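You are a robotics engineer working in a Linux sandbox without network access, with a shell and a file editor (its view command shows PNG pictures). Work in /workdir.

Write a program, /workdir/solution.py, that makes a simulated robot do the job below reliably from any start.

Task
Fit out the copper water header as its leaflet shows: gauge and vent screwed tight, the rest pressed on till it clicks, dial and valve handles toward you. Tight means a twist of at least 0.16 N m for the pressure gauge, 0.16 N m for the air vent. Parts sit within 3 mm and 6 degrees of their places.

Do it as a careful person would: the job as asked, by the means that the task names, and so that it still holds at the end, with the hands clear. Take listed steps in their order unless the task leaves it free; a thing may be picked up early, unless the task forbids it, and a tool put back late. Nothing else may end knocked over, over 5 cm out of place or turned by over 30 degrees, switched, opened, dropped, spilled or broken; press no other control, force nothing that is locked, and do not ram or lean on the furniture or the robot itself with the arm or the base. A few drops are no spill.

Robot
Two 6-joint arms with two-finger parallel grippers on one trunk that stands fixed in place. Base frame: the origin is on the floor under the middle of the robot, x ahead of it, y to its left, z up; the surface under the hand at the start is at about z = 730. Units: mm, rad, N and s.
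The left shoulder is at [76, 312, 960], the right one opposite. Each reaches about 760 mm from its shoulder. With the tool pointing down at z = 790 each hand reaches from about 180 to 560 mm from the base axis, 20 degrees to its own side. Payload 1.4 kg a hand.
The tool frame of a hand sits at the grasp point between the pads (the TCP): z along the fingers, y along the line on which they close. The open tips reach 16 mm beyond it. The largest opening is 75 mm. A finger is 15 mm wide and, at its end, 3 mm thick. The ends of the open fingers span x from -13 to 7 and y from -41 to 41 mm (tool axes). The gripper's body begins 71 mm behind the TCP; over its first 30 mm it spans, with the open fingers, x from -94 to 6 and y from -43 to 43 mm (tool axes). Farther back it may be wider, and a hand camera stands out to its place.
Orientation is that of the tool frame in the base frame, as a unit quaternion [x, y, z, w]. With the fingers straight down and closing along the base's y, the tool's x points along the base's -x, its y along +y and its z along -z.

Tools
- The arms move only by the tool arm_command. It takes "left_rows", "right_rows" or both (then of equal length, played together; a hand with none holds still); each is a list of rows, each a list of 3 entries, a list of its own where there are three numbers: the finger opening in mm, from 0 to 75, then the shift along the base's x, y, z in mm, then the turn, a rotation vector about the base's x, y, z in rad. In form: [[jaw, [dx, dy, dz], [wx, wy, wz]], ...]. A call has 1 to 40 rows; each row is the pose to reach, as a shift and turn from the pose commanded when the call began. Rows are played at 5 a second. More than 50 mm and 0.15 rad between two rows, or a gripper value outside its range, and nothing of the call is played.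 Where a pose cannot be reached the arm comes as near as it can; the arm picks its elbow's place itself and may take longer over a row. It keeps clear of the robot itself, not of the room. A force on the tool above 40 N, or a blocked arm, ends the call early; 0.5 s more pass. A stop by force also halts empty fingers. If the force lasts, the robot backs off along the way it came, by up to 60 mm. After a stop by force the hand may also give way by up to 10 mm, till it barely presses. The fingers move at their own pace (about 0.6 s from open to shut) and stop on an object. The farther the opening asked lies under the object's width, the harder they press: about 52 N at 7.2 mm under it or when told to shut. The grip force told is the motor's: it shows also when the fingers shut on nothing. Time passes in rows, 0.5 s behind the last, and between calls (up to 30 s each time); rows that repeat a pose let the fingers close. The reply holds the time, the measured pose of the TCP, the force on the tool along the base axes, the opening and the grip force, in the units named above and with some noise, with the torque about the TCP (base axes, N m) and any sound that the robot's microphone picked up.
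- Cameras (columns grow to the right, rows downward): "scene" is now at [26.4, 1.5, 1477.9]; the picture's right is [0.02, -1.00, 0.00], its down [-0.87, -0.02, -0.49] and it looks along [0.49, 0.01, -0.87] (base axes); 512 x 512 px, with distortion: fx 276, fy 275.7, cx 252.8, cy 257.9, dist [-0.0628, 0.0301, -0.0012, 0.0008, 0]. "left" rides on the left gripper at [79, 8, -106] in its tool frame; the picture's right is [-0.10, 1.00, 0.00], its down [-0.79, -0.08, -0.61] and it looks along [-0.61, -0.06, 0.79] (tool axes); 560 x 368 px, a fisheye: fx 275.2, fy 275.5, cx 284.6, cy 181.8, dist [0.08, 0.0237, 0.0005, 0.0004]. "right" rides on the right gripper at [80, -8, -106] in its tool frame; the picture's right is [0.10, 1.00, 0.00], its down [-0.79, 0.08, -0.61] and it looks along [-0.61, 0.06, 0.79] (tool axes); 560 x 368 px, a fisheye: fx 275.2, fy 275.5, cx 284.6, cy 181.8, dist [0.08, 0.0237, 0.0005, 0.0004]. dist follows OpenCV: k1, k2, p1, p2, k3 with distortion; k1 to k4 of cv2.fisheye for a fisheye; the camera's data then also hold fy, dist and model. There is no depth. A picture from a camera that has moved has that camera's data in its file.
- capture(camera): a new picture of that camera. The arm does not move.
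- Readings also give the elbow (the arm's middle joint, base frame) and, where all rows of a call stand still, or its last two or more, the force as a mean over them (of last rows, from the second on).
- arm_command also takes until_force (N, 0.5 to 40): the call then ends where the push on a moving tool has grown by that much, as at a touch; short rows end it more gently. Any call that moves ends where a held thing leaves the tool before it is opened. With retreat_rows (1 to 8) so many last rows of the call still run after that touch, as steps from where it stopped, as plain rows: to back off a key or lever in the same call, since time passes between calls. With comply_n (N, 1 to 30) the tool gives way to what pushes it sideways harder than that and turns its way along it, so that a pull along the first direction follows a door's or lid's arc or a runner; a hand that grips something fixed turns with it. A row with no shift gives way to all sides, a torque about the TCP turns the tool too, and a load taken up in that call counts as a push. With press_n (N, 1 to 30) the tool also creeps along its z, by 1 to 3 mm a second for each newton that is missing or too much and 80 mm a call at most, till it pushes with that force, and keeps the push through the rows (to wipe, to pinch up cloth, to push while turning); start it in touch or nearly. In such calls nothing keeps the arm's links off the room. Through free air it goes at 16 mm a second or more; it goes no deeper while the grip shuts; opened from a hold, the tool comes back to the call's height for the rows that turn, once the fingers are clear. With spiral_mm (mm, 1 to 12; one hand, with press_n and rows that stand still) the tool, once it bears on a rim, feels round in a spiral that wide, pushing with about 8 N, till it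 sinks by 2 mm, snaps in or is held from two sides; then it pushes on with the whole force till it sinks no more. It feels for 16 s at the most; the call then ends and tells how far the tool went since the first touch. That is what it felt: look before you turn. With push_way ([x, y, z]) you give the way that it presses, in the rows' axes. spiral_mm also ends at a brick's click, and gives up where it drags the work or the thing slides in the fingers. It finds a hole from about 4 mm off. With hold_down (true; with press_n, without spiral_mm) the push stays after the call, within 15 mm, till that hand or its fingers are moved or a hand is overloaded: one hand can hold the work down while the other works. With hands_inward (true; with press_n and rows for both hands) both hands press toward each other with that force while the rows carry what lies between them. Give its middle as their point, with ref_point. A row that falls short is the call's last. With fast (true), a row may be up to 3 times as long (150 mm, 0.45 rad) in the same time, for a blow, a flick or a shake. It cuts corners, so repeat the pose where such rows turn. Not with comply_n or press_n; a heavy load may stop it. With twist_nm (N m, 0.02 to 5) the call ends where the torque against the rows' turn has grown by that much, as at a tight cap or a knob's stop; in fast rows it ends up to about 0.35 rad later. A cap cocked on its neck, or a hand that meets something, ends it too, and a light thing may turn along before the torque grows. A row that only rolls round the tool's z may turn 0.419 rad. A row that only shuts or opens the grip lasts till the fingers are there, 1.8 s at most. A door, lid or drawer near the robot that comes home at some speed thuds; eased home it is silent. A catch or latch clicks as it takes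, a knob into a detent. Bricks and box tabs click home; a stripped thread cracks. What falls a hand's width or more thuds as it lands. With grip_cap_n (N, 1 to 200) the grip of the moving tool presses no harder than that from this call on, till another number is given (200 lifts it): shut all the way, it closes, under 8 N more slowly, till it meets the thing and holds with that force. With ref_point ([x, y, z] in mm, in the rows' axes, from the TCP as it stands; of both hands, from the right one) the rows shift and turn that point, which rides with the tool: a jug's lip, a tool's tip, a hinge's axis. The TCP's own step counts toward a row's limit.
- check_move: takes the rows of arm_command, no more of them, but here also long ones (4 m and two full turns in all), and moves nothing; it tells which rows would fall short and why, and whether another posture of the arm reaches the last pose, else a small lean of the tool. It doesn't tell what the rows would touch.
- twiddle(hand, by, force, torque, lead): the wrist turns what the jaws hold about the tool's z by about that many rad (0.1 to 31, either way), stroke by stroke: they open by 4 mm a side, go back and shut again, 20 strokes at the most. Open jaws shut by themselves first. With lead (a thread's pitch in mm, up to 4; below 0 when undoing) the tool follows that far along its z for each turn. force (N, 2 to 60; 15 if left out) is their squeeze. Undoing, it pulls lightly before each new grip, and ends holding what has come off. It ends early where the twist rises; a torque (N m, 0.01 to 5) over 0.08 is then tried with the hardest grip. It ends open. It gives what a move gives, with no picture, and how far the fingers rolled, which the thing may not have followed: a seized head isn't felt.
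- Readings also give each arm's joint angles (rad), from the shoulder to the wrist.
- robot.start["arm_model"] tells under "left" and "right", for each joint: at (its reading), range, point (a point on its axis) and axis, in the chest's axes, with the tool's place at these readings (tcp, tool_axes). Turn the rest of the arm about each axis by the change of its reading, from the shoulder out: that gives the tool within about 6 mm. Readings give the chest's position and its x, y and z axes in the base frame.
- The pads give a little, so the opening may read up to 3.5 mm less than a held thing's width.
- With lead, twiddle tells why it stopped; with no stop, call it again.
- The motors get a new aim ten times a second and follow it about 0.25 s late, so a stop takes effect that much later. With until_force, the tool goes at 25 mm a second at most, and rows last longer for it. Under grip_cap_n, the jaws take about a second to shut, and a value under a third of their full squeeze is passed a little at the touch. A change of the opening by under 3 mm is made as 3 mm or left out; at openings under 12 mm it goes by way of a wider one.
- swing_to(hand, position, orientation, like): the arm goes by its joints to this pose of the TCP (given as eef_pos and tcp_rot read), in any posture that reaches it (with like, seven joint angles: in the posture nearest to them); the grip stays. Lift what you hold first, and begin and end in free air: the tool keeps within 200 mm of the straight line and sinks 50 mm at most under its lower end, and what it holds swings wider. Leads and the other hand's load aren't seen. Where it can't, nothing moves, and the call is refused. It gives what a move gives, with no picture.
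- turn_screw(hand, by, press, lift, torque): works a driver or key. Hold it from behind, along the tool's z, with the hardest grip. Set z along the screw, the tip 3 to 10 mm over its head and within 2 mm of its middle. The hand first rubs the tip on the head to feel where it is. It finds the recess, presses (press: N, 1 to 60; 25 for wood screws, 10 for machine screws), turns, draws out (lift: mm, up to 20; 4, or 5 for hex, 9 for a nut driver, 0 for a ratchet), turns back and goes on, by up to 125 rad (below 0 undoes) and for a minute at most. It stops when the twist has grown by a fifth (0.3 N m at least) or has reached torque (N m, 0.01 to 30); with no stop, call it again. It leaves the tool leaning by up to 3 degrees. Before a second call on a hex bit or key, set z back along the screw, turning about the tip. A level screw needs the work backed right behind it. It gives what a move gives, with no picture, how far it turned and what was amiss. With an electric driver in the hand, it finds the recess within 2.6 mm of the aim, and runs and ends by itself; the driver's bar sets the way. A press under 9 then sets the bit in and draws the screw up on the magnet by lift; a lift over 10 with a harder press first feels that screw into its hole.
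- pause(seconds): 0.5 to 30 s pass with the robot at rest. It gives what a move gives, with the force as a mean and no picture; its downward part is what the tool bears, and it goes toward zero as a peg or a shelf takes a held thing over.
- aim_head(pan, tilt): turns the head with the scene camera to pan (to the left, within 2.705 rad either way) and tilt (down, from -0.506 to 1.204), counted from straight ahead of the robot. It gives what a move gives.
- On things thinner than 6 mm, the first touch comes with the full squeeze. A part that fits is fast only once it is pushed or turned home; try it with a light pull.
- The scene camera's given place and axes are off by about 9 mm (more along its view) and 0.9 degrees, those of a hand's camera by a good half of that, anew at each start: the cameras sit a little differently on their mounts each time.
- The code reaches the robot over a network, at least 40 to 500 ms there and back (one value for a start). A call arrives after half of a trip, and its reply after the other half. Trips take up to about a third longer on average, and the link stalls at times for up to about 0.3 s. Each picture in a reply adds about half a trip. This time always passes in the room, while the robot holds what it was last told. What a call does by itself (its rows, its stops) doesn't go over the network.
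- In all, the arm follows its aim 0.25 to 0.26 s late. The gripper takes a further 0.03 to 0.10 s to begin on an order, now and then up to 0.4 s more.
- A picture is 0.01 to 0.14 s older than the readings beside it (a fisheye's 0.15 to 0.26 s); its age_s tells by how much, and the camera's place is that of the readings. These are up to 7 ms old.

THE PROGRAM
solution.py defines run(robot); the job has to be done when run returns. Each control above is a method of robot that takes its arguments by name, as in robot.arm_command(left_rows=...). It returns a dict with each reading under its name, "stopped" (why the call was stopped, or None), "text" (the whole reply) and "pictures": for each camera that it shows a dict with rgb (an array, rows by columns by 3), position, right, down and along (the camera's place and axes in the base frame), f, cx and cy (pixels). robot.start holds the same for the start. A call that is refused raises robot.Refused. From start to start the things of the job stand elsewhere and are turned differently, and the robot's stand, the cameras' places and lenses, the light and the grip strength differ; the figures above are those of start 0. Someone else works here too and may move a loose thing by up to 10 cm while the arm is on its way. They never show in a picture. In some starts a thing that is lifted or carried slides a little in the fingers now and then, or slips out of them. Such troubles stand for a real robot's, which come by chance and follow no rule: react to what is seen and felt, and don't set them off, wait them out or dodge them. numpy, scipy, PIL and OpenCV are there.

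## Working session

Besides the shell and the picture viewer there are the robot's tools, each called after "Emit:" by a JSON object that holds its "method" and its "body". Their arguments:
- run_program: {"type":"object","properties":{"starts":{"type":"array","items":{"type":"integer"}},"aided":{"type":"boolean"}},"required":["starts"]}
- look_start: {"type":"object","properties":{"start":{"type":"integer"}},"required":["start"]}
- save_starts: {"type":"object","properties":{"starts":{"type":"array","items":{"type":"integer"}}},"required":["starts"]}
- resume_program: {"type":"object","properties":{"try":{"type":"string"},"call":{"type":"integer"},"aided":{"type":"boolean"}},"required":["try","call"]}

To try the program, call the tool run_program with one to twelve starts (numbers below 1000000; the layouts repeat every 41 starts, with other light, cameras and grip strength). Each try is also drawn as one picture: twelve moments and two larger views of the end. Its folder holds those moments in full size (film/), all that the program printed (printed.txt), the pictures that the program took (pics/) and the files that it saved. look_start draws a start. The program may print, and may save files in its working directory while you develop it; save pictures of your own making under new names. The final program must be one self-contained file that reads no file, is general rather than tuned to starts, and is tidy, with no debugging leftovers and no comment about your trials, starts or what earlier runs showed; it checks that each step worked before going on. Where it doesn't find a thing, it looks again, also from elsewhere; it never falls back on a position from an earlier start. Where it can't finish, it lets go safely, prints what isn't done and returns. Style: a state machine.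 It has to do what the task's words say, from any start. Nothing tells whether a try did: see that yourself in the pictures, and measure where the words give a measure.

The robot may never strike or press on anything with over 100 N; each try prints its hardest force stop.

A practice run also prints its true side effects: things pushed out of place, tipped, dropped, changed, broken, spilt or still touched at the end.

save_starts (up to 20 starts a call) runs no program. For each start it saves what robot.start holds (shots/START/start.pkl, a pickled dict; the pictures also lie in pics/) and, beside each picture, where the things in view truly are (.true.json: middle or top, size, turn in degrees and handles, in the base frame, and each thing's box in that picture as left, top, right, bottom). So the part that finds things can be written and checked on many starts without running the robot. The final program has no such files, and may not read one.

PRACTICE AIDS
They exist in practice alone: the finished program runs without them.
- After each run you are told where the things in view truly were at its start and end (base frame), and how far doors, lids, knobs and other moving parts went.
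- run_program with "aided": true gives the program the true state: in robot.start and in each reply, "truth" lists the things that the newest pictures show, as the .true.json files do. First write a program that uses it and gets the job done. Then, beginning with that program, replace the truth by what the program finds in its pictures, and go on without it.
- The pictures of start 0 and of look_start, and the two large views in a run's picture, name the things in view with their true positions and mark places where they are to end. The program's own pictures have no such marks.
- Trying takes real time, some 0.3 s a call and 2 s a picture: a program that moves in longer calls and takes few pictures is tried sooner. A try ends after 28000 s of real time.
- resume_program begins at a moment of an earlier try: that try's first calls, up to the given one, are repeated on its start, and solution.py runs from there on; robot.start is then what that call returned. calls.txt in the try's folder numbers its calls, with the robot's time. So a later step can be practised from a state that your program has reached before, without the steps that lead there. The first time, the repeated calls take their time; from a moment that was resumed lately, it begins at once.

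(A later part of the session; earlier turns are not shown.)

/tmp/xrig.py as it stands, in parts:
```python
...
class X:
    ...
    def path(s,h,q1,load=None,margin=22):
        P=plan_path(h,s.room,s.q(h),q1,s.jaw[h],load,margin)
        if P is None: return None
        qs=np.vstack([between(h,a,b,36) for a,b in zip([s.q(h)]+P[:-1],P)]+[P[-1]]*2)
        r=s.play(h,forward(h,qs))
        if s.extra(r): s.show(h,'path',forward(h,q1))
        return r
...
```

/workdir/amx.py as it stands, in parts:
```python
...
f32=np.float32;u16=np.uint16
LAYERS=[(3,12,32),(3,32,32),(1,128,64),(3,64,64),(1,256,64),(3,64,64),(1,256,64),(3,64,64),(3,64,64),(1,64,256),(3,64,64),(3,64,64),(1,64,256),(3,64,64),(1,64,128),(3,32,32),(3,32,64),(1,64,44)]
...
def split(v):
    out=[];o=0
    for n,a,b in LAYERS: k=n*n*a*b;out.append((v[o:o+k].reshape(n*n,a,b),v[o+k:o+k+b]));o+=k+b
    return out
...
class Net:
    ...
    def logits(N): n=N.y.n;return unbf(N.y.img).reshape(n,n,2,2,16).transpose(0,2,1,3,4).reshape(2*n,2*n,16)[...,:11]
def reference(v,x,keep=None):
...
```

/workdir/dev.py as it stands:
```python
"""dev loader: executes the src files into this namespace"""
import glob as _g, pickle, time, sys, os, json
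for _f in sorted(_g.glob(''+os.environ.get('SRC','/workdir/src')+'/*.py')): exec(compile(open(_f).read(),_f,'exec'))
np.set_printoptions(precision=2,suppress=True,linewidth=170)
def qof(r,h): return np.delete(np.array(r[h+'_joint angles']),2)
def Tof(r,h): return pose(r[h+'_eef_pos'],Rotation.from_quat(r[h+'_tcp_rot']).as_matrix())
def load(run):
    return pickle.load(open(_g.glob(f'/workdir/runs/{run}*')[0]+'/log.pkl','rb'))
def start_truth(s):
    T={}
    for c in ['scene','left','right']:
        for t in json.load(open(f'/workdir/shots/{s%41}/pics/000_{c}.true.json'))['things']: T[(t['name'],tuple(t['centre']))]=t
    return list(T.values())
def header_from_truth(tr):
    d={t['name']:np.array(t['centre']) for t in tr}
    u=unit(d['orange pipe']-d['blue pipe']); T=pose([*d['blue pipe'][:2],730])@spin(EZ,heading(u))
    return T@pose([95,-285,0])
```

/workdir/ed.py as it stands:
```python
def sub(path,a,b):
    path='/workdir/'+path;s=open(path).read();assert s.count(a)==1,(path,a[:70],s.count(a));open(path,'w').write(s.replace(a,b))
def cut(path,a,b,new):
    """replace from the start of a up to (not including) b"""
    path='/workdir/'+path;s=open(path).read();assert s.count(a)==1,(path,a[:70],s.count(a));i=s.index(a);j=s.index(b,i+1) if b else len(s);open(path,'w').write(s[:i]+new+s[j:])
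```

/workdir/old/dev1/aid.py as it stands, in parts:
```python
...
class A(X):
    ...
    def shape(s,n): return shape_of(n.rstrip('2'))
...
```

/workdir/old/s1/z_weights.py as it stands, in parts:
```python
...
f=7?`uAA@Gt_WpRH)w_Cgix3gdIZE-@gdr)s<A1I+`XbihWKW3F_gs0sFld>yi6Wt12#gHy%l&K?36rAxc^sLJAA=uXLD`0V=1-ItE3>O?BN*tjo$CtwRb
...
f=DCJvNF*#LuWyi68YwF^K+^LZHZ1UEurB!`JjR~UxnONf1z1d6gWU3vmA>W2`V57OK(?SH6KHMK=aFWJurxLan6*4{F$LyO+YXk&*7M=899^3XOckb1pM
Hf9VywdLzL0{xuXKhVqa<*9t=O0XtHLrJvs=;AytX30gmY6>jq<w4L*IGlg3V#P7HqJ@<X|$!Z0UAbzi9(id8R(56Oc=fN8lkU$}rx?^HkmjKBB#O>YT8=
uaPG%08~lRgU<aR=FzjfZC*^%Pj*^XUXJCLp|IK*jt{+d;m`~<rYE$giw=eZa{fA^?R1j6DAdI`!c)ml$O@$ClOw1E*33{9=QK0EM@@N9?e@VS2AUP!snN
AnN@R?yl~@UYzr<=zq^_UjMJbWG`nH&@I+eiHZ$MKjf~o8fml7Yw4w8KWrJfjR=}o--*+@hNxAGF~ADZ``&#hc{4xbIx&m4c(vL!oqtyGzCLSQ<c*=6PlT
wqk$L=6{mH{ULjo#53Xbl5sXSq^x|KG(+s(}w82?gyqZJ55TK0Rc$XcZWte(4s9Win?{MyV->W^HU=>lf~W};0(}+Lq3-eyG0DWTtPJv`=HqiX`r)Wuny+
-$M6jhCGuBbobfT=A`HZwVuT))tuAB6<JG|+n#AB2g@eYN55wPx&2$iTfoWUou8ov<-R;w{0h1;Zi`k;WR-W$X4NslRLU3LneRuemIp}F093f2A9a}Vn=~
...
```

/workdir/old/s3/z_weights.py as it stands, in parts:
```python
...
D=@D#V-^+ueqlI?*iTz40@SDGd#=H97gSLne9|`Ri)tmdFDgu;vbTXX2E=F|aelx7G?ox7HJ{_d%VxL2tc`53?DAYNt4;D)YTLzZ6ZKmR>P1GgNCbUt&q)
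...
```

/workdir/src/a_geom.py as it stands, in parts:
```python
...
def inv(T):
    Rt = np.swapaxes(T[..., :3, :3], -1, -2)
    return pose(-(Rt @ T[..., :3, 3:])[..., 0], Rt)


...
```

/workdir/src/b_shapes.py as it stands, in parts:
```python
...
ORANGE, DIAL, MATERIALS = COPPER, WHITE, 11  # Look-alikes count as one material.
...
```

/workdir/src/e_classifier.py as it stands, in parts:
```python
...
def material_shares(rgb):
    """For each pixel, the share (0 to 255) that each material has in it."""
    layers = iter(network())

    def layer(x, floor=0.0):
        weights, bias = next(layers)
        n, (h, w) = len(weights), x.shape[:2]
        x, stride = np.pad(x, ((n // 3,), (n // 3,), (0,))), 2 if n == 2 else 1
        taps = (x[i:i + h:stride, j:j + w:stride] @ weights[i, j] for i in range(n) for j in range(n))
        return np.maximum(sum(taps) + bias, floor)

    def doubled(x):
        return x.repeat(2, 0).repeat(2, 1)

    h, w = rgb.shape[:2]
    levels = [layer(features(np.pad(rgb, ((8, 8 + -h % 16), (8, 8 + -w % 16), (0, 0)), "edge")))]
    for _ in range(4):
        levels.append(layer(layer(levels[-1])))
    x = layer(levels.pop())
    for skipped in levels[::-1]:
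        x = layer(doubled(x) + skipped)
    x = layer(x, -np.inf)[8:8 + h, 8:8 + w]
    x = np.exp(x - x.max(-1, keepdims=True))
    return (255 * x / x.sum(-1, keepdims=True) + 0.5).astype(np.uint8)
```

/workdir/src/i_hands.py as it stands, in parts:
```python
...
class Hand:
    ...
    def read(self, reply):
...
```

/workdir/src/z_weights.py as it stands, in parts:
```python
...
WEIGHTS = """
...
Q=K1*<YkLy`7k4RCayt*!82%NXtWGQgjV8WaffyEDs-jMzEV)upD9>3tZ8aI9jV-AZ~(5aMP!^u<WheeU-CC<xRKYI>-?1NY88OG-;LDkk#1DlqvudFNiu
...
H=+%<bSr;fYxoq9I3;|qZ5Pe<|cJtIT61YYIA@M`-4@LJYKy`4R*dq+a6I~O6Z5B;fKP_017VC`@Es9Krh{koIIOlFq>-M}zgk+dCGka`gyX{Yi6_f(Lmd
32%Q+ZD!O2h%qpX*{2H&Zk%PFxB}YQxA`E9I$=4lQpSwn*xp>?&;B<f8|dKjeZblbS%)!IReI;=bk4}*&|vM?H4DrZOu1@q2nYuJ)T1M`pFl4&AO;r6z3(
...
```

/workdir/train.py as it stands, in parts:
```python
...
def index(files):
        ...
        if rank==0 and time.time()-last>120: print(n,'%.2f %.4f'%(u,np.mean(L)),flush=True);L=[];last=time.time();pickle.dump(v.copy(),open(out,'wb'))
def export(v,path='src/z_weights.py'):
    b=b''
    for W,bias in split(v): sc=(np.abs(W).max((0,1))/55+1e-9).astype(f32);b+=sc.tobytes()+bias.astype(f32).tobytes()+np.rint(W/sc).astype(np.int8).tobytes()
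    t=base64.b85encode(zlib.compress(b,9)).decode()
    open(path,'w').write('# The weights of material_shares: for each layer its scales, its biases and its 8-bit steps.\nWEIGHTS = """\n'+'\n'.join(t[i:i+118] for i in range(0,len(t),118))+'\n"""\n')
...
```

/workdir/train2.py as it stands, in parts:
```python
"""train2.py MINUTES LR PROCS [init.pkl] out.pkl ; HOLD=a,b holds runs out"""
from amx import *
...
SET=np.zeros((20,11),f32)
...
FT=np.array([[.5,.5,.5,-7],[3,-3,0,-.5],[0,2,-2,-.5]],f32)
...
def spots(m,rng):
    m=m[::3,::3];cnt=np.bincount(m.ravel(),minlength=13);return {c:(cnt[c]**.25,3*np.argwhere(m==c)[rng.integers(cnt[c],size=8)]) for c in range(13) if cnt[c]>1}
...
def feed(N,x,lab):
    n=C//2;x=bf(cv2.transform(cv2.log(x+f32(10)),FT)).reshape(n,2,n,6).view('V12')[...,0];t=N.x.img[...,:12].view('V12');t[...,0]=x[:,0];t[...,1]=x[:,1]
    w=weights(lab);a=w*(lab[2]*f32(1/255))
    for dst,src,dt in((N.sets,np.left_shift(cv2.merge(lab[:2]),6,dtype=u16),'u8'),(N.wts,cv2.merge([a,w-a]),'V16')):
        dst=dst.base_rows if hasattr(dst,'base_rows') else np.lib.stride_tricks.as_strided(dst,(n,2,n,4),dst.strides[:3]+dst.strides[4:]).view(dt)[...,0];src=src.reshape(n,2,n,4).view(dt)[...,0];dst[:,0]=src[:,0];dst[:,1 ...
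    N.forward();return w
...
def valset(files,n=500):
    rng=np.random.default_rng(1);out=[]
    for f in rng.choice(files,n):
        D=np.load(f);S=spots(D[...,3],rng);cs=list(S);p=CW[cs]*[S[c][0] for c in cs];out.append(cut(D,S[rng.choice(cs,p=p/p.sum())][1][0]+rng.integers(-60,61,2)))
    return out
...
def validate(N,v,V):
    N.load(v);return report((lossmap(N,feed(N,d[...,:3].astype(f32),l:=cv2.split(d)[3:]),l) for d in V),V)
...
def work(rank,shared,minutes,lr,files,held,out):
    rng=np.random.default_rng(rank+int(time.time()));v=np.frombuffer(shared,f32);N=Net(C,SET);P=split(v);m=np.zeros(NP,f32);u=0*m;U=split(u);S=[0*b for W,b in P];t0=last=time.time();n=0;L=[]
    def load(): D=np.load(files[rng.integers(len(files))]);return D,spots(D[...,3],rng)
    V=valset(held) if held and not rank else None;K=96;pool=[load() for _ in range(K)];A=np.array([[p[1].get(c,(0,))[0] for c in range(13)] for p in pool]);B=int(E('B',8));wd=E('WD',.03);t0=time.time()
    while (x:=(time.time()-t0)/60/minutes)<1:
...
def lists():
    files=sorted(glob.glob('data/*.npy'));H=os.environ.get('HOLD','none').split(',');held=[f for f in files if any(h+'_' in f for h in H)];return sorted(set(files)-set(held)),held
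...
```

```bash
cd /workdir; cat > /tmp/e.py <<'E'
from ed import *
sub('train2.py',"    def load(): D=np.load(files[rng.integers(len(files))]);return D,spots(D[...,3],rng)\n",
"""    runs=[f.rsplit('_',1)[0] for f in files];cnt={r:runs.count(r) for r in set(runs)};pf=np.cumsum([cnt[r]**-.5*(3 if os.path.getsize(f)>1.5e6 else 1) for r,f in zip(runs,files)])
    def load(): D=np.load(files[np.searchsorted(pf,rng.random()*pf[-1])]);return D,spots(D[...,3],rng)
""")
E
PYTHONPATH=. ./py /tmp/e.py; ls -l data | awk '{print $5}' | sort | uniq -c
cat > exp2.py <<'E'
"""exp2.py net.pkl KBYTES : error-compensated rounding -> src/z_weights.py, q.pkl"""
from train2 import *
import zlib,base64
v=pickle.load(open(sys.argv[1],'rb'));target=float(sys.argv[2])*1000;files,held=lists();V=valset(files,160);N=Net(C,SET)
def feats(d): return cv2.transform(cv2.log(d[...,:3].astype(f32)+f32(10)),FT)
Hs=[0]*len(LAYERS)
def keep(i,col): c=np.c_[col[::max(1,len(col)//1200)|1],].astype(f32);c=np.c_[c,np.ones(len(c),f32)];Hs[i]=Hs[i]+(c.T@c).astype(float)
for d in V+valset(files[1:],200): reference(v,feats(d),keep)
def prep(H):
    o=np.r_[np.argsort(-np.diag(H)[:-1]),len(H)-1];H=H[o][:,o];H=H+np.diag(np.r_[np.full(len(H)-1,.002*np.diag(H).mean()),0]);return o,np.linalg.cholesky(np.linalg.inv(H)).T
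U=[prep(H) for H in Hs]
def quant(i,s):
    W,b=split(v)[i];o,R=U[i];A=np.vstack([W.reshape(-1,len(b)),b])[o].astype(float)
    for k in range(len(A)-1):
        q=np.clip(np.round(A[k]/s),-127,127)*s;A[k+1:]-=np.outer(R[k,k+1:],(A[k]-q)/R[k,k]);A[k]=q
    A=A[np.argsort(o)];return np.round(A[:-1]/s).astype(np.int8),A[-1].astype(f32)
def put(w,i,s,Q): W,b=split(w)[i];W[:]=(Q[0]*s).reshape(W.shape);b[:]=Q[1]
def outs(w):
    N.load(w);o=[]
    for d in V[:60]: wt=feed(N,d[...,:3].astype(f32),cv2.split(d)[3:]);z=N.logits()[::2,::2].astype(f32);z=z-z.max(-1,keepdims=True);o.append((wt[::2,::2]*4,z-np.log(np.exp(z).sum(-1,keepdims=True))))
    return o
O=outs(v)
def kl(w): return np.mean([(wt*(np.exp(a)*(a-b)).sum(-1)).sum() for (wt,a),(_,b) in zip(O,outs(w))])
c=[]
for i,(W,b) in enumerate(split(v)): s=W.std()*(.5 if W.size>1e4 else .25);w=v.copy();put(w,i,s,quant(i,s));c.append(kl(w)/s**2)
n=np.array([W.size for W,b in split(v)]);sd=np.array([W.std() for W,b in split(v)]);base=np.sqrt(n/np.array(c));lam=1e-4
for _ in range(30): s=np.minimum(lam*base,1.2*sd);lam*=2**(((n*(np.log2(np.sqrt(sd**2+s*s/8)/s)+2.1)).sum()*1.25/8+8000-target)*6.4/n.sum())
w=v.copy();z=zlib.compressobj(9,zlib.DEFLATED,15,9,zlib.Z_HUFFMAN_ONLY);data=b''
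for i in range(len(LAYERS)): Q=quant(i,s[i]);put(w,i,s[i],Q);data+=z.compress(np.r_[s[i],Q[1]].astype(f32).tobytes())+z.flush(zlib.Z_BLOCK)+z.compress(Q[0].tobytes())+z.flush(zlib.Z_BLOCK)
text=base64.b85encode(data+z.flush()).decode();print('steps',np.round(s/sd,2),'kl %.4f'%kl(w),len(text));pickle.dump(w,open('q.pkl','wb'))
if held: T=valset(held);print(validate(N,v,T),validate(N,w,T))
if len(sys.argv)<4:
    old=open('src/z_weights.py').read();open('src/z_weights.py','w').write(old[:old.index('"""')+3]+'\n'+'\n'.join(text[i:i+120] for i in range(0,len(text),120))+'\n"""\n')
E
head -c 400 src/z_weights.py; echo; tail -c 100 src/z_weights.py; grep -n "def logits" -A3 amx.py; time HOLD=start143 ./py exp2.py m1.pkl 150 dry
```

```text
      1 
   5948 1236608
     61 1572992
      1 5573512
# The weights of material_shares: for each layer its scales, its biases and its 8-bit steps.
WEIGHTS = """
c-j=Zd9bDFUElYt@BY4Ly<7L~(acCQ8le$LfHa6X-IfC`Bn%;t0Ct(hB?1Yyi44Jjp@IoealkexLI`0@2^rx)1&Cde0|vTPKmwduG;2@qx9@uP^X}`j=IO
eBbl0t}_nz~-zu))!`P}#Pw+%MW-~P!bCQrSeOnxW$>*qiByRSX(es}WxH~h-x`44{GyCxT3GnhPm);#Y8VDgRcWzVnw{NvZa6PIr|&!KCF-~T69|F<7RU
)+A-JFb0K^0}+O_ub!q4gS+VzW!tE@89_7hrZ^Te#ev7IdKG!-}kUpU
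<B1>ASN}bh9KAyj%KNw{*-CViRYm_L
)&q$h$K3>nVkg336B~2hz+3f5#n7=>B2VVcWSuS3#htrdR`7XqXb%FDf{|_lDTm=
"""
163:    def logits(N): n=N.y.n;return unbf(N.y.img).reshape(n,n,2,2,16).transpose(0,2,1,3,4).reshape(2*n,2*n,16)[...,:11]
164-def reference(v,x,keep=None):
165-    def s2d(x): h,w,c=x.shape;return x.reshape(h//2,2,w//2,2,c).swapaxes(1,2).reshape(h//2,w//2,4*c)
166-    def d2s(x): h,w,c=x.shape;return x.reshape(h,w,2,2,c//4).swapaxes(1,2).reshape(2*h,2*w,c//4)
steps [0.19 0.42 0.36 0.96 0.72 1.07 1.01 1.2  1.2  0.97 1.11 1.18 0.58 0.96
 0.31 0.37 0.56 0.08] kl 0.0115 149090
0.0908 [27 199 70 67 116 114 89 44 28 64 41 0 0 49] 0.0940 [32 183 74 72 125 121 101 42 28 65 43 0 0 54]
real	0m52.494s
user	0m45.713s
sys	0m4.147s
```

```bash
cd /workdir; cat src/f_fitting.py src/i_hands.py
```

```text
# --------------------------------------------------------------------------
# Fitting shapes to pictures
# --------------------------------------------------------------------------

def lookup(maps, pixels, channels):
    """Bilinear values, from 0 to 1, of 8-bit maps (rows, columns, channels) at pixels."""
    h, w = maps.shape[:2]
    u, v = np.clip(pixels[..., 0], 0, w - 1.001), np.clip(pixels[..., 1], 0, h - 1.001)
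    i, j = v.astype(int), u.astype(int)
    a, b = v - i, u - j
    return ((1 - a) * ((1 - b) * maps[i, j, channels] + b * maps[i, j + 1, channels])
            + a * ((1 - b) * maps[i + 1, j, channels] + b * maps[i + 1, j + 1, channels])) / 255


class View:
    """A picture: each pixel's share of each material, and the pose of the camera that took it.

    Riders are things that move with the camera, posed in its frame; it turns about its pivot when refined."""

    ACROSS = np.array([-2.5, -1.5, -0.4, 0.4, 1.5, 2.5])

    def __init__(self, picture, T, spread=None, pivot=(0, 0, 0)):
        self.lens, self.shares = Lens(picture), material_shares(picture["rgb"])
        self.pose, self.spread, self.pivot, self.riders = T, spread, pivot, []
        self.expect(None)

    @property
    def eye(self):
        return self.pose[:3, 3]

    @property
    def centre(self):
        return apply(self.pose, self.pivot)

    def pixels(self, points):
        return self.lens.pixels((points - self.eye) @ self.pose[:3, :3])

    def rays(self, pixels):
        return self.lens.rays(pixels) @ self.pose[:3, :3].T

    def on_level(self, pixels, z):
        rays = self.rays(pixels)
        return self.eye + rays * ((z - self.eye[2]) / np.minimum(rays[..., 2:], -1e-3))

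    def cast(self, scene, rays):
        return cast(list(scene) + [Thing(r.shape, self.pose @ r.pose) for r in self.riders], self.eye, rays)

    def expect(self, scene):
        """From now on, what this scene (or nothing) hides or explains gets no vote."""
        self._votes, self._bar = {}, (255 - self.shares[..., ROBOT]) // 5 * 2
        self._depth = np.full(self._bar.shape, 1e4, np.float16)
        if scene is not None:
            depth, material = (a.repeat(2, 0).repeat(2, 1) for a in self.render(scene, 2)[1:3])
            (h, w), kit = self._bar.shape, np.where(material > ROBOT, material, ROBOT)[..., None]
            known = np.take_along_axis(self.shares, kit[:h, :w], 2)[..., 0] * (material[:h, :w] > ROBOT)
            self._bar, self._depth = np.maximum(self._bar, known), np.minimum(depth[:h, :w] + 8, self._depth)

    def votes(self, points, materials, blur):
        """How much the picture speaks for (+) or against (-) these materials at points in the camera's frame."""
        far = np.sqrt(np.einsum("...i,...i->...", points, points))
        blur = int(np.clip(np.rint(2 * np.log2(blur * self.lens.focal[0] / far.ravel()[::7].mean())), -2, 7))
        if blur not in self._votes:
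            votes = cv2.GaussianBlur(self.shares.astype(np.int16) - self._bar[..., None], (0, 0), 2 ** (blur / 2))
            self._votes[blur] = (votes >> 1).astype(np.int8)
        pixels = self.lens.pixels(points)
        u, v = (np.clip(pixels[..., i] + 0.5, 0, self.lens.size[i] - 1).astype(int) for i in (0, 1))
        seen = (np.abs(u - pixels[..., 0]) + np.abs(v - pixels[..., 1]) < 1.5) & (far < self._depth[v, u])
        return self._votes[blur][v, u, materials] * (seen / np.float32(127)), seen, far

    def match(self, shape, poses, step, blur):
        """For many poses of a shape, the votes summed over the area (mm2) that it would show."""
        points, normals, materials = shape.surface(step)
        sums = []
        for T in np.array_split(inv(self.pose) @ poses, len(poses) * len(points) // 60000 + 1):
            R = np.swapaxes(T[:, :3, :3], 1, 2).astype(np.float32)
            p, n = points.astype(np.float32) @ R + T[:, None, :3, 3].astype(np.float32), normals.astype(np.float32) @ R
            votes, _, far = self.votes(p, materials, blur)
            sums.append((votes * np.maximum(-np.einsum("ijk,ijk->ij", p, n), 0) / far).sum(1))
        return np.concatenate(sums) * step ** 2

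    def render(self, scene, stride=1, window=None):
        """Pixels, and the depth, material and index of what the scene shows there."""
        low, high = window if window is not None else ((0, 0), self.lens.size)
        pixels = np.stack(np.meshgrid(np.arange(low[0], high[0], stride), np.arange(low[1], high[1], stride)), -1)
        seen = self.cast(scene, self.rays(pixels.reshape(-1, 2)))
        return (pixels, *(a.reshape(pixels.shape[:2]) for a in seen))

    def agreement(self, scene, thing):
        """The share of a thing's visible pixels that show its material, and the area (mm2) that they cover."""
        px = self.pixels(apply(thing.pose, thing.shape.surface(6)[0]))
        low, high = np.maximum(px.min(0) - 4, 0).astype(int), np.minimum(px.max(0) + 5, self.lens.size).astype(int)
        if (high <= low).any():
            return 0.0, 0.0
        stride = 1 + int((high - low).max() / 100)
        pixels, depth, material, index = self.render(scene, stride, (low, high))
        own = index == scene.index(thing)
        shares = self.shares[pixels[own][:, 1], pixels[own][:, 0]] / 255
        free = 1 - shares[:, ROBOT]
        area = (free * (depth[own] * stride / self.lens.focal[0]) ** 2).sum()
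        return shares[np.arange(len(shares)), material[own]].sum() / (free.sum() + 1e-6), area

    def contour(self, scene, things):
        """Where the things' materials should change: points, owners, pixels, normals and the materials across."""
        points, tangents, owners = [], [], []
        for i, thing in enumerate(things):
            eye = apply(inv(thing.pose), self.eye)
            pixel = np.linalg.norm(thing.shape.centres - eye, axis=1).mean() / self.lens.focal[0]
            p, t = thing.shape.outline(eye, (2 + thing.shape.radius / 150) * pixel)
            points.append(apply(thing.pose, p))
            tangents.append(t @ thing.pose[:3, :3].T)
            owners.append(np.full(len(p), i))
        points, tangents, owners = map(np.concatenate, (points, tangents, owners))
        k = np.flatnonzero(self.lens.inside(self.pixels(points), 4))
        k = k[self.cast(scene, unit(points[k] - self.eye))[0] > np.linalg.norm(points[k] - self.eye, axis=1) - 1.5]
        pixels = self.pixels(points[k])
        normals = unit(self.pixels(points[k] + 0.2 * tangents[k]) - pixels)[:, ::-1] * [1, -1]
        across = pixels[:, None] + normals[:, None] * self.ACROSS[:, None]
        labels = self.cast(scene, self.rays(across.reshape(-1, 2)))[1].reshape(len(k), len(self.ACROSS))
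        keep = labels[:, 2] != labels[:, 3]
        return points[k[keep]], owners[k[keep]], pixels[keep], normals[keep], labels[keep]

    def edges(self, pixels, normals, labels, reach):
        """How far along their normals the picture has the contour points' edges, and how surely."""
        steps = np.arange(-reach - 2.5, reach + 3)
        line = pixels[:, None] + normals[:, None] * steps[:, None]
        own = np.where(labels[:, 2] >= 0, labels[:, 2], labels[:, 3])
        robot = lookup(self.shares, line, ROBOT) * (labels != ROBOT).all(1)[:, None]

        def share(label):
            material = np.where(label >= 0, label, own)[:, None]
            value = lookup(self.shares, line, material)
            return np.where(label[:, None] >= 0, value + robot * (material == BLACK), np.clip(1 - robot - value, 0, 1))

        profile = [share(labels[:, k]) for k in range(6)]
        shifts = np.arange(-reach, reach + 1)
        both = [sum(profile[k][:, k:k + len(shifts)] for k in half) / 3 for half in ((0, 1, 2), (3, 4, 5))]
        score = both[0] * both[1] * self.lens.inside(line[:, 2:2 + len(shifts)], 2)
        best = np.argmax(score * np.exp(-0.5 * (shifts / (1.2 * reach)) ** 2), 1)
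        rows = np.arange(len(pixels))
        near = rows[:, None], best[:, None] + np.arange(1, 5)
        before, after = profile[2][near], profile[3][near]
        thick = (labels[:, 1] == labels[:, 2]) & (labels[:, 3] == labels[:, 4])
        ramp = before / (before + after + 1e-6)
        offset = shifts[best] + np.where(thick, ramp.sum(1) - 2, ramp[:, 1:3].sum(1) - 1)
        return offset, np.clip(2 * score[rows, best] - 0.5, 0, 1) * np.where(thick, 1, 0.4)


def support(view, scene, thing):
    """The share of a thing's visible contour that lies on an edge of the picture, and that contour's length."""
    _, _, pixels, normals, labels = view.contour(scene, [thing])
    offset, sure = view.edges(pixels, normals, labels, 2)
    clear = (labels[:, 1] == labels[:, 2]) & (labels[:, 3] == labels[:, 4]) & (labels != ROBOT).all(1)
    clear &= lookup(view.shares, pixels, ROBOT) < 0.2
    return (np.minimum(2 * sure, 1) * (np.abs(offset) < 1.5))[clear].sum() / (clear.sum() + 1), clear.sum()


def refine(views, scene, free, reaches=(5, 3, 2, 2), expected=None):
    """Moves the free things and views till the contours lie on the pictures' edges; gives their new spreads.

    Each is drawn toward its expected pose (the present one, if left out) as its spread says."""
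    expected = expected or [f.pose for f in free]
    prior = block_diag(*(np.linalg.inv(f.spread) for f in free))
    for reach in reaches:
        rows, offsets, weights = [], [], []
        for view in views:
            things = [t for t in scene if t in free or (view in free and t.spread is not None)]
            points, owners, pixels, normals, labels = view.contour(scene, things)
            offset, sure = view.edges(pixels, normals, labels, reach)
            slope = np.stack([((view.pixels(points + 0.1 * e) - pixels) * normals).sum(1) / 0.1 for e in np.eye(3)], 1)
            J = np.zeros((len(points), len(free), 6))
            for i, f in enumerate(free):
                if f is view or f in things:
                    sign = -1 if f is view else (owners == things.index(f))[:, None]
                    J[:, i] = sign * np.hstack([slope, np.cross(points - f.centre, slope)])
            rows.append(J.reshape(len(points), len(prior)))
            offsets.append(offset)
            weights.append(sure)
        J, r, w = map(np.concatenate, (rows, offsets, weights))
        off = np.concatenate([difference(f.pose, T, apply(T @ inv(f.pose), f.centre)) for f, T in zip(free, expected)])
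        step = np.zeros(len(prior))
        for scale in (reach, reach / 2, max(reach / 4, 0.7), max(reach / 6, 0.5)):
            weighted = J.T * (0.5 * w / (1 + ((r - J @ step) / scale) ** 2) ** 2)
            information = weighted @ J + prior
            step = np.linalg.solve(information, weighted @ r - prior @ off)
        for f, move in zip(free, step.reshape(-1, 6)):
            f.pose = rigid(nudge(move[:3], move[3:], f.centre) @ f.pose)
    spread = np.linalg.inv(information)
    return [spread[i:i + 6, i:i + 6] for i in range(0, len(prior), 6)]


def search(score, T, centre, spread, count=160, rounds=5, pull=0.0):
    """Cross-entropy search round the pose T: the pose with the best score(poses, round), and that score."""
    rng, root = np.random.default_rng(0), np.linalg.cholesky(spread)
    best = mean = np.zeros(6)
    shape = np.eye(6)
    for k in range(rounds):
        tries = np.vstack([best, mean, mean + rng.normal(size=(count, 6)) @ shape.T])
        moves = tries @ root.T
        poses = nudge(moves[:, :3], moves[:, 3:], centre) @ T
        values = score(poses, k) - pull * (tries ** 2).sum(1)
        elite = tries[np.argsort(-values)[:max(8, count // 10)]]
        best, mean = elite[0], elite.mean(0)
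        shape = np.linalg.cholesky(0.7 * np.cov(elite.T) + 0.3 * shape @ shape.T)
    return poses[values.argmax()], values.max()
# --------------------------------------------------------------------------
# A hand: its moves, its grip and its camera.
# --------------------------------------------------------------------------

PARKED = np.array([-1.65, -0.1, 1.75, 1.3, np.pi / 2, 0.0])
NO_LOAD = np.empty((0, 4))
TOUCH, BUMP, PRESS_LIMIT = 7.0, 11.0, 33.0  # N upward on the tool
FLEX = 0.35  # mm that the reading sinks beyond the tool for each N


class Trouble(Exception):
    """A step didn't work out; the text tells how."""


class Hand:
    """Poses here are true ones, as far as the arm's geometry is known, unless they are called readings.

    The aim is the reading at which the arm would be free of strain."""

    def __init__(self, robot, side):
        self.robot, self.side, self.arm = robot, side, Arm(side)
        self.q = self.part = self.grasp = self.taken = None
        self.clicked, self.sure = False, 0.0
        self.read(robot.start)
        self.aim, self.jaw = self.reading, min(self.width, OPEN)
        mount = inv(self.reading) @ stated_pose(robot.start["pictures"][side])
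        self.fingers = Thing(finger_shape(self.width), inv(mount), spread_of(4.5, 0.4 * DEG))

    def read(self, reply):
        side, before = self.side, self.q
        axes = forward(side, np.delete(reply[side + "_joint angles"], 2))[:3, :3]
        self.reading = pose(reply[side + "_eef_pos"], axes)
        self.q = inverse(side, self.reading)[0]
        self.width = reply[side + "_grip_width"]
        self.force, self.moment = np.array(reply[side + "_force"]), np.array(reply[side + "_moment"])
        self.clicked |= any(sound in str(reply.get("heard")) for sound in ("snap", "click"))
        if before is not None:
            self.arm.moved(np.abs(self.q - before).max())

    @property
    def tool(self):
        return self.arm.tool(self.q)

    @property
    def level(self):
        """The height that the tool would read if it bore no load."""
        return self.reading[2, 3] + FLEX * self.force[2]

    @property
    def mount(self):
        return inv(self.fingers.pose)

    @property
    def held(self):
        """The pose of the part in the fingers."""
        return self.tool @ inv(self.grasp)

    @property
    def load(self):
        return self.part.kind.load(self.grasp) if self.part else NO_LOAD

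    # ---- rows

    def play(self, readings, **options):
        """Sends the aim through these readings; tells whether it got to the last one without a stop."""
        readings = np.vstack([line(a, b, 46, 0.14) for a, b in zip([self.aim, *readings], readings)])
        while len(readings):
            moves = difference(readings[:40], self.aim, self.aim[:3, 3])
            count = max(1, int(np.cumprod(np.linalg.norm(moves[:, 3:], axis=1) < 2.6).sum()))
            rows = [[float(self.jaw), m[:3].tolist(), m[3:].tolist()] for m in moves[:count]]
            reply = self.robot.arm_command(**{self.side + "_rows": rows}, **options)
            self.read(reply)
            self.aim, readings = readings[count - 1], readings[count:]
            stopped = reply["stopped"] or any("out of reach" in key for key in reply)
            if stopped:
                strain = lag(self.side, self.q, self.reading[:3, 3], self.force, self.moment)
                self.aim = forward(self.side, self.q - strain)
            if self.part and self.jaw == 0 and self.width < 6:
                part, self.part = self.part, None
                part.pose = self.held
                part.lose()
                raise Trouble("the %s slipped out of the fingers" % part.name)
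            if stopped:
                return False
        return True

    def run(self, readings):
        if not self.play(np.array(readings)):
            raise Trouble("the %s hand was stopped" % self.side)

    def readings_for(self, poses):
        q, room = self.arm.solve(poses)
        if room.min() < -0.01:
            raise Trouble("a pose is out of the %s arm's reach" % self.side)
        return forward(self.side, q)

    def grip(self, jaw):
        self.jaw = jaw
        self.play(np.array([self.aim] * 2))

    # ---- moves through free air

    def glide(self, goal, step=12.0):
        """Goes straight to a pose, so many mm a row."""
        self.aim = self.reading
        self.run(self.readings_for(np.array([*line(self.tool, goal, step, step / 200), goal])))
        if abs(self.force[2]) > BUMP:
            raise Trouble("the %s hand met something" % self.side)

    def settle(self, goal, tolerance, step=12.0):
        """Glides on, against the joints' friction, till the readings put the tool at the goal."""
        for _ in range(5):
            self.glide(goal, step)
            miss = goal[:3, 3] - self.tool[:3, 3]
            if np.linalg.norm(miss * [1, 1, 0.7]) < tolerance:
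                break

    def travel(self, room, goal, jaw=None):
        """Goes to a posture, or a pose, by a free way, and sets the opening on it."""
        q = goal if goal.ndim == 1 else inverse(self.side, self.readings_for(goal))[0]
        jaw = self.jaw if jaw is None else jaw
        opening = self.width if self.part else max(jaw, self.jaw)
        for margin in (18, 9, 4):
            corners = plan_path(self.arm, room, self.q, q, opening, self.load, margin)
            if corners:
                break
        else:
            raise Trouble("no free way was found for the %s arm" % self.side)
        legs = [between(self.side, a, b, 22 if self.part else 36) for a, b in zip([self.q] + corners, corners)]
        self.jaw, self.aim = jaw, self.reading
        self.run(forward(self.side, np.vstack(legs + [q] * 2)))

    def way_out(self, room, start, jaw):
        """The best straight way, up to 45 mm long, on which the open fingers leave a pose or come to it."""
        back, front, steps = -start[:3, 2], start[:3, 0], np.array([7, 15, 28, 45])
        ways = unit(np.array([back + EZ, back, EZ, back + front, EZ + front / 2, EZ - front / 2]))
        q, ok = self.arm.solve(pose(ways[:, None] * steps[:, None]) @ start)
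        gaps = np.minimum.accumulate(np.where(ok > 0.01, room.clearance(self.arm, q, jaw), -99), 1)[:, 2:]
        way, length = np.unravel_index(np.argmax(np.minimum(gaps, 3) + [0, 1.5]), gaps.shape)
        return ways[way] * steps[2 + length]

    def headroom(self, room):
        """How far the hand itself can sink."""
        q, ok = self.arm.solve(pose(np.outer(-np.arange(2, 300, 2), EZ)) @ self.tool)
        return 2 * np.cumprod((ok > 0) & (room.clearance(self.arm, q, self.width) > 1)).sum()

    # ---- moves in touch with something

    def push(self, move, centre=None):
        """Moves the aim by a [shift, turn], wherever the tool has got to."""
        centre = self.aim[:3, 3] if centre is None else centre + self.reading[:3, 3] - self.tool[:3, 3]
        self.run([nudge(move[:3], move[3:], centre) @ self.aim] * 2)

    def relax(self):
        self.play(np.array([*line(self.aim, self.reading, 8, 0.05), self.reading]))

    def sink(self, depth, step=4.0, touch=np.inf):
        """Lowers the tool on its plumb line by a depth, or till it bears a force; tells whether it bears that."""
        start, count = self.tool, max(1, int(np.ceil(depth / step)))
        for _ in range(count):
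            if self.force[2] > touch or self.clicked:
                return True
            drift = difference(start, self.tool, self.tool[:3, 3])
            self.push(np.array([*np.clip(0.8 * drift[:2], -1.2, 1.2), -depth / count, *(0.5 * drift[3:])]))
        return self.force[2] > touch or self.clicked

    def dither(self, radius):
        """Rubs the tool round in a widening spiral and comes back to its middle."""
        share = np.sqrt(np.arange(1, 25) / 24)
        shifts = radius * share[:, None] * (turn(np.outer(6 * np.pi * share, EZ)) @ EX)
        self.run([*(pose(shifts) @ self.aim), self.aim])

    def bear_down(self, plumb, point, force):
        """Pushes straight down at a point with this force, while the tool keeps to a reading's plumb line.

        The wrist is far softer than the arm: a mere shift of the aim would push sideways too."""
        q = inverse(self.side, raised(plumb, self.level - FLEX * force - plumb[2, 3]))[0]
        strain = lag(self.side, q, point, force * EZ)
        aims = q - strain * np.array([[1, 1, 1, share, share, share] for share in np.linspace(1, 0, 9)])
        free = (np.minimum(aims - JOINT_LOW, JOINT_HIGH - aims).min(1) > 0.03) & (body_gap(self.side, aims, 30) > 8)
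        aim = forward(self.side, aims[free.argmax() if free.any() else -1])
        return self.play(np.array([*line(self.aim, aim, 12, 0.06), aim]))

    def press(self, point, way):
        """Pushes down at a point, harder and harder, till something clicks or the tool has gone a way."""
        plumb, point = self.reading, point + self.reading[:3, 3] - self.tool[:3, 3]
        floor, force = self.level - way, 6.0
        for _ in range(18):
            force = min(max(self.force[2] + 2.5, force + 1.5), PRESS_LIMIT)
            if self.clicked or self.level < floor or not self.bear_down(plumb, point, force):
                break
        for force in (max(self.force[2] / 2, 4), 3, 0):
            self.bear_down(plumb, point, force)
        return self.clicked

    def stroke(self, poses, torque=None):
        """Runs through the poses of a stroke; tells whether it ended before the torque had grown by so much."""
        readings = self.readings_for(poses)[[*range(len(poses)), -1]]
        if torque:
            return self.play(readings, twist_nm=torque)
        self.run(readings)
        return True

    # ---- the camera

    def view(self):
        """A new picture at the pose that the readings give it; open fingers tell how the camera sits."""
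        view = View(self.robot.capture(camera=self.side)["pictures"][self.side], np.eye(4))
        fingers = self.fingers
        fingers.shape = finger_shape(round(self.width, 1))
        if not self.part and self.width > 55 and fingers.spread[0, 0] > 0.02:
            reaches = (24, 16, 10, 6, 3, 2, 2) if fingers.spread[0, 0] > 4 else (3, 2)
            fingers.spread = refine([view], [fingers], [fingers], reaches)[0] + spread_of(0.1, 0.03 * DEG)
        view.pose, view.spread, view.pivot = self.tool @ self.mount, self.arm.doubt(self.q), fingers.pose[:3, 3]
        view.riders = [Thing(fingers.shape, fingers.pose)]
        if self.part:
            view.riders.append(Thing(self.part.shape, fingers.pose @ inv(self.grasp)))
        return view
```

```bash
cd /workdir; cat > /tmp/e_new.py <<'E'
# --------------------------------------------------------------------------
# A small U-Net tells each pixel's material.  Its weights stand at the end of this file.
# --------------------------------------------------------------------------

# Each layer's window, its inputs and its outputs.
LAYERS = [(3, 12, 32), (3, 32, 32), (1, 128, 64), (3, 64, 64), (1, 256, 64), (3, 64, 64), (1, 256, 64), (3, 64, 64),
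          (3, 64, 64), (1, 64, 256), (3, 64, 64), (3, 64, 64), (1, 64, 256), (3, 64, 64), (1, 64, 128), (3, 32, 32),
          (3, 32, 64), (1, 64, 4 * MATERIALS)]


@lru_cache(None)
def network():
    data, layers = zlib.decompress(base64.b85decode("".join(WEIGHTS.split()))), []
    for window, inputs, outputs in LAYERS:
        numbers = np.frombuffer(data, np.float32, 1 + outputs)
        steps = np.frombuffer(data, np.int8, window * window * inputs * outputs, numbers.nbytes)
        layers.append((steps.reshape(window, window, inputs, outputs) * numbers[0], numbers[1:]))
        data = data[numbers.nbytes + steps.nbytes:]
    return layers


def features(rgb):
    r, g, b = np.moveaxis(np.log(rgb.astype(np.float32) + 10), -1, 0)
    return np.stack([(r + g + b) / 2 - 7, 3 * (r - g) - 0.5, 2 * (g - b) - 0.5], -1)


def folded(x):
    """Half the size, with the channels of four pixels in one."""
    h, w, c = x.shape
    return x.reshape(h // 2, 2, w // 2, 2, c).swapaxes(1, 2).reshape(h // 2, w // 2, 4 * c)


def unfolded(x):
    h, w, c = x.shape
    return x.reshape(h, w, 2, 2, c // 4).swapaxes(1, 2).reshape(2 * h, 2 * w, c // 4)


def convolved(x, weights, bias):
    n, (h, w) = len(weights), x.shape[:2]
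    x = np.pad(x, ((n // 2,), (n // 2,), (0,)))
    return sum(x[i:i + h, j:j + w] @ weights[i, j] for i in range(n) for j in range(n)) + bias


def material_shares(rgb):
    """For each pixel, the share (0 to 255) that each material has in it."""
    h, w = rgb.shape[:2]
    x, skipped = features(np.pad(rgb, ((8, 8 + -h % 16), (8, 8 + -w % 16), (0, 0)), "edge")), []
    for weights, bias in network()[:-1]:
        if weights.shape[2] > x.shape[2]:
            x = folded(x)
            skipped.append(x)
        x = convolved(x, weights, bias)
        x = np.maximum(unfolded(x + skipped.pop()) if len(bias) >= 128 else x, 0)
    x = unfolded(convolved(x, *network()[-1]))[8:8 + h, 8:8 + w]
    x = np.exp(x - x.max(-1, keepdims=True))
    return (255 * x / x.sum(-1, keepdims=True) + 0.5).astype(np.uint8)
E
tail -2 lab2d.txt; cat lab2e.txt; cat lib.py | head -40; cp -r src old/s5_oldnet
```

```text
045_start148 222 of 256 bad 0 246s
045_start149 181 of 213 bad 0 283s
"""dev helpers"""
from dev import *
from PIL import Image
MOUNT0={h:pose([79.5,8*s,-106],Rotation.from_matrix(np.array([[-0.096*s,-0.787,-0.609],[0.9953,-0.076*s,-0.059*s],[0,-0.612,0.791]])).as_matrix()) for h,s in SIGN.items()}
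MS=pickle.load(open('/workdir/fing.pkl','rb'))[1]
LF=pickle.load(open('/workdir/leaf.pkl','rb'))
def leaf(st,H): x0,a=LF[st%41];return H@pose([x0-6,0,0])@spin(EZ,a*DEG)@pose([97,0,0])
def hsv_shares(rgb):
    f=cv2.GaussianBlur(rgb,(0,0),0.7).astype(np.float32)/255
    hsv=cv2.cvtColor(f,cv2.COLOR_RGB2HSV);h,s,v=hsv[...,0],hsv[...,1],hsv[...,2]
    wood=(h>20)&(h<55)&(s>.15)&(s<.65)&(v>.35)
    m=np.median(f[wood],0) if wood.sum()>3000 else np.array([.7,.6,.42])
    g=np.array([.70,.60,.42])/m; f=np.clip(f*(g/g.mean()*g.mean()**.5).astype(np.float32),0,1)
    hsv=cv2.cvtColor(f,cv2.COLOR_RGB2HSV);h,s,v=hsv[...,0],hsv[...,1],hsv[...,2]
    S=np.zeros(rgb.shape[:2]+(MATERIALS,),np.float32)
    cu=(h>12)&(h<32)&(s>.52)&(v>.15); S[...,COPPER]=S[...,ORANGE]=cu
    S[...,BRASS]=(h>=35)&(h<55)&(s>.74)&(v>.25)
    S[...,RED]=((h<=12)|(h>340))&(s>.5)&(v>.15); S[...,BLUE]=(h>195)&(h<245)&(s>.45)&(v>.2)
    dark=(v<.3)&(s<.45)|(v<.12); S[...,BLACK]=dark*.7; S[...,BORE]=(v<.3)*.7;S[...,ROBOT]=dark*.3
    S[...,WHITE]=S[...,PAPER]=S[...,DIAL]=(s<.2)&(v>.45)
    S[...,WOOD]=wood
    return cv2.GaussianBlur(S,(0,0),0.6)
class Cam(View):
    def __init__(s,p,T,spread=None,pivot=(0,0,0)): s.lens=Lens(p);s.pose=T;s.spread=spread;s.pivot=pivot;s.riders=[]
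class RawView(Cam):
    def __init__(s,p,*a): super().__init__(p,*a); s.rgb=p['rgb'].astype(np.float32); s.mask=None; s.last=np.zeros(0),np.zeros(0)
    def edges(self,pixels,normals,labels,reach):
        if not len(pixels): return np.zeros(0),np.zeros(0)
        st=np.arange(-reach-2,reach+2.01,.25); line=pixels[:,None]+normals[:,None]*st[:,None]; tang=normals[:,::-1]*[1,-1]
        c=sum(cv2.remap(self.rgb,*(line+tang[:,None]*k).astype(np.float32).transpose(2,0,1).copy(),cv2.INTER_CUBIC,borderMode=cv2.BORDER_REPLICATE) for k in(-.7,0,.7))/3
        n=len(st); d=c[:,n//2+6:n//2+11].mean(1)-c[:,n//2-10:n//2-5].mean(1)
        pr=(c*unit(d)[:,None]).sum(-1); g=(pr[:,6:]-pr[:,:-6])[:,5:-5]; s2=st[8:-8]
        b=np.clip(np.argmax(g*np.exp(-.5*(s2/(1.5*reach))**2),1),1,len(s2)-2); r=np.arange(len(b))
        a0,a1,a2=g[r,b-1],g[r,b],g[r,b+1]; den=a0-2*a1+a2
        off=s2[b]+.25*np.clip(.5*(a0-a2)/np.where(den<-1e-6,den,-1e9),-1,1)
        thick=(labels[:,1]==labels[:,2])&(labels[:,3]==labels[:,4])
        w=np.clip((a1-8)/25,0,1)*(b>1)*(b<len(s2)-2)*thick
        if self.mask is not None: q=pixels.astype(int); w=w*(self.mask[q[:,1],q[:,0]]==0)
        self.last=off,w
        return off,wcat: lab2e.txt: No such file or directory
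```

```bash
cd /workdir; HOLD=start143 ./py exp2.py m1.pkl 150 && cp /tmp/e_new.py src/e_classifier.py && sed -i '1s/.*/# The weights of material_shares: for each layer its scale, its biases and its whole-numbered steps./' src/z_weights.py; cat dev.py | head -20; cat > t/n5.py <<'E'
from lib import *
import glob,time
fs=sorted(glob.glob('data/045_start143_*.npy'));d=np.load(fs[40]);t=time.time();S=material_shares(d[...,:3]);print(time.time()-t);t=time.time();S=material_shares(d[...,:3]);print(time.time()-t,S.shape)
m=(d[...,3]<11)&(d[...,5]==255);print((S.argmax(-1)==d[...,3])[m].mean())
E
./py t/n5.py; cat t/bench.py t/bsum.py t/fd.py
```

```text
steps [0.15 0.42 0.35 0.99 0.68 1.04 0.99 1.2  1.2  0.95 1.09 1.17 0.61 0.98
 0.32 0.38 0.59 0.09] kl 0.0109 149067
0.0908 [27 199 70 67 116 114 89 44 28 64 41 0 0 49] 0.0947 [30 197 75 74 119 124 94 45 28 66 42 0 0 53]
"""dev loader: executes the src files into this namespace"""
import glob as _g, pickle, time, sys, os, json
for _f in sorted(_g.glob(''+os.environ.get('SRC','/workdir/src')+'/*.py')): exec(compile(open(_f).read(),_f,'exec'))
np.set_printoptions(precision=2,suppress=True,linewidth=170)
def qof(r,h): return np.delete(np.array(r[h+'_joint angles']),2)
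def Tof(r,h): return pose(r[h+'_eef_pos'],Rotation.from_quat(r[h+'_tcp_rot']).as_matrix())
def load(run):
    return pickle.load(open(_g.glob(f'/workdir/runs/{run}*')[0]+'/log.pkl','rb'))
def start_truth(s):
    T={}
    for c in ['scene','left','right']:
        for t in json.load(open(f'/workdir/shots/{s%41}/pics/000_{c}.true.json'))['things']: T[(t['name'],tuple(t['centre']))]=t
    return list(T.values())
def header_from_truth(tr):
    d={t['name']:np.array(t['centre']) for t in tr}
    u=unit(d['orange pipe']-d['blue pipe']); T=pose([*d['blue pipe'][:2],730])@spin(EZ,heading(u))
    return T@pose([95,-285,0])
0.22558951377868652
0.20727992057800293 (368, 560, 11)
0.9795586917562724
"""bench.py out.pkl step RUN... : looks redone offline, errors against the truth"""
from lib import *
P=kit()
def errors(p,T,truth):
    ts=[t for t in truth if is_part(t) and t['name'] in p.name]
    if not ts or T is None: return None
    c=[(apply(T,[5,0,32] if p.kind.name=='valve' else [0,0,t['size'][2]/2])-np.array(t['centre']),t) for t in ts];e,t=min(c,key=lambda c:np.linalg.norm(c[0]))
    tl=angle_between(T[:3,2],EZ)/DEG;tl=min(tl,180-tl) if p.kind.name=='pipe' else tl;tt=min(t['tilt'],180-t['tilt']) if p.kind.name=='pipe' else t['tilt']
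    return np.array([*e,tl-tt,0 if p.kind.round else wrap(heading(T[:3,1])-t['yaw']*DEG)/DEG*(abs(T[2,1])<.8)])
def cases(run):
    st=int(rundir(run).split('start')[1]);L=reclog(run);H=header_from_truth(start_truth(st));taken=None
    for e in L:
        if 'mark' in e:
            state=e['mark'];cur=e['job']['part']
            if state=='PICK': taken=None
        if e.get('call')=='capture': cap=e
        if 'view' in e and cap['before']['header'] is not None:
            h=cap['before']['hands'][e['side']]
            if h['part'] is not None and taken is None: taken=h['rest']['taken']
            yield dict(run=run,n=e['n'],state=state,cur=cur and cur[1],cap=cap,caller=e.get('caller'),side=e['side'],taken=taken,H=H,L=L,old=e)
def redo(c,fresh=True):
    W=world_of(c['L'],c['cap']['before']);W.robot.p=pic_of(c['cap']);hand=W.hands[c['side']]
    for h in W.hands.values(): h.arm.error[:]=h.arm.error
    for p in W.parts:
        if p.pose is not None: p.pose=rigid(p.pose)
    if hand.part:
        hand.taken=rigid(c['taken']);hand.grasp=hand.taken if fresh else rigid(hand.grasp)
    part=W.parts[c['cur']] if c['cur'] is not None else None
    v=W.look(hand,part if c['caller'] in('follow','let_go') else None,c['caller'] in('press','start_thread'));return W,hand,part,v
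if __name__=='__main__':
    out=[];Workplace.find=lambda *a,**k:False
    for run in sys.argv[3:]:
        for c in list(cases(run))[::int(sys.argv[2])]:
            if c['state'] in('SURVEY','SEEK','INSPECT') or c['cur'] is None or not eval(os.environ.get('IF','1')): continue
            W,hand,part,v=redo(c);D=c['H']@inv(W.header.pose);e=errors(part,None if part.pose is None else D@part.pose,c['cap']['reply'].get('truth') or [])
            r=dict(run=run,n=c['n'],kind=part.kind.name,name=part.name,caller=c['caller'],held=bool(hand.part),seated=part.seated,vsure=v.sure,lost=part.pose is None,e=e,T=part.pose,eye=v.eye)
            r['sure']=hand.sure if hand.part else 0 if part.pose is None else support(v,W.scene(),part)[0];r['wide']=bool(hand.part) and not np.allclose(hand.taken,rigid(c['taken']))
            out.append(r)
    pickle.dump(out,open(sys.argv[1],'wb'))
from lib import *
R=[r for f in sys.argv[1:] for r in pickle.load(open(f,'rb'))]
print('view sure pct',np.percentile([r['vsure'] for r in R],[2,10,50]),'lost',[(r['run'][4:],r['n']) for r in R if r['lost']])
for key in sorted({(r['held'],bool(r['seated']),r['kind']) for r in R}):
    G=[r for r in R if (r['held'],bool(r['seated']),r['kind'])==key and r['e'] is not None]
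    if not G: continue
    E=np.array([r['e'] for r in G]);print('%-5s %-6s %-5s n%3d'%('held'*key[0],'seated'*key[1],key[2],len(G)),'mean',E.mean(0).round(1),'sd',E.std(0).round(1),'max',np.abs(E).max(0).round(1),'sure',np.percentile([r['sure'] for r in G],[0,10,50]),'wide',sum(r['wide'] for r in G))
if 'V' in os.environ:
  for r in R:
    if r['e'] is not None and (np.abs(r['e'])>[2.5,2.5,3,3,2.8]).any(): print(r['run'],r['n'],r['name'],r['caller'],'held'*r['held'],'wide'*r['wide'],r['e'].round(1),'%.2f %.2f'%(r['vsure'],r['sure']))
"""fd.py RUN:name:from:to ... : find() redone on logged views; prints each clue's result against the truth"""
from lib import *
sys.path.insert(0,'/workdir/t')
from bench import errors
def views_of(L,a,b):
    vs=[];W=None;truth={}
    for k in looks(L):
        if a<=k['n']<=b and k['view'] is not None:
            W=world_of(L,k['after']);h=W.hands[k['side']];v=View(pic_of(k['e']),k['view']);v.riders=[Thing(finger_shape(round(h.width,1)),h.fingers.pose)];v.n=k['n'];vs.append(v)
            for t in k['e']['reply'].get('truth') or []: truth[t['name'],tuple(np.round(np.array(t['centre'])/40)) if 'cap' in t['name'] else 0]=t
    return W,vs,list(truth.values())
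if __name__=='__main__':
  for spec in sys.argv[1:]:
    run,name,a,b=spec.split(':');L=reclog(run);st=int(rundir(run).split('start')[1]);H=header_from_truth(start_truth(st))
    W,vs,truth=views_of(L,int(a),int(b));part=[p for p in W.parts if name in p.name][0];part.pose=None;D=H@inv(W.header.pose)
    pol=W.polish;log=[]
    def polish(p,views,*a):
        r=pol(p,views,*a);log.append((r,views));return r
    W.polish=polish;t0=time.time();ok=W.find(part,vs);print(spec,'found',ok,'%.0fs'%(time.time()-t0),ok and errors(part,D@part.pose,truth))
    sc=W.scene(part);best={}
    for (val,t),views in log:
        e=errors(part,D@t.pose,truth);key=tuple(np.round(t.centre[:2]/45))
        if key not in best or val>best[key][0]: best[key]=val,t,views,e
    for val,t,views,e in sorted(best.values(),key=lambda b:-b[0])[:3]:
        print('   val %.0f'%val,'err',e,'edges',np.array([support(v,sc+[t],t)[0] for v in views]),'faces',np.array([v.agreement(sc+[t],t)[0] for v in views]))
```

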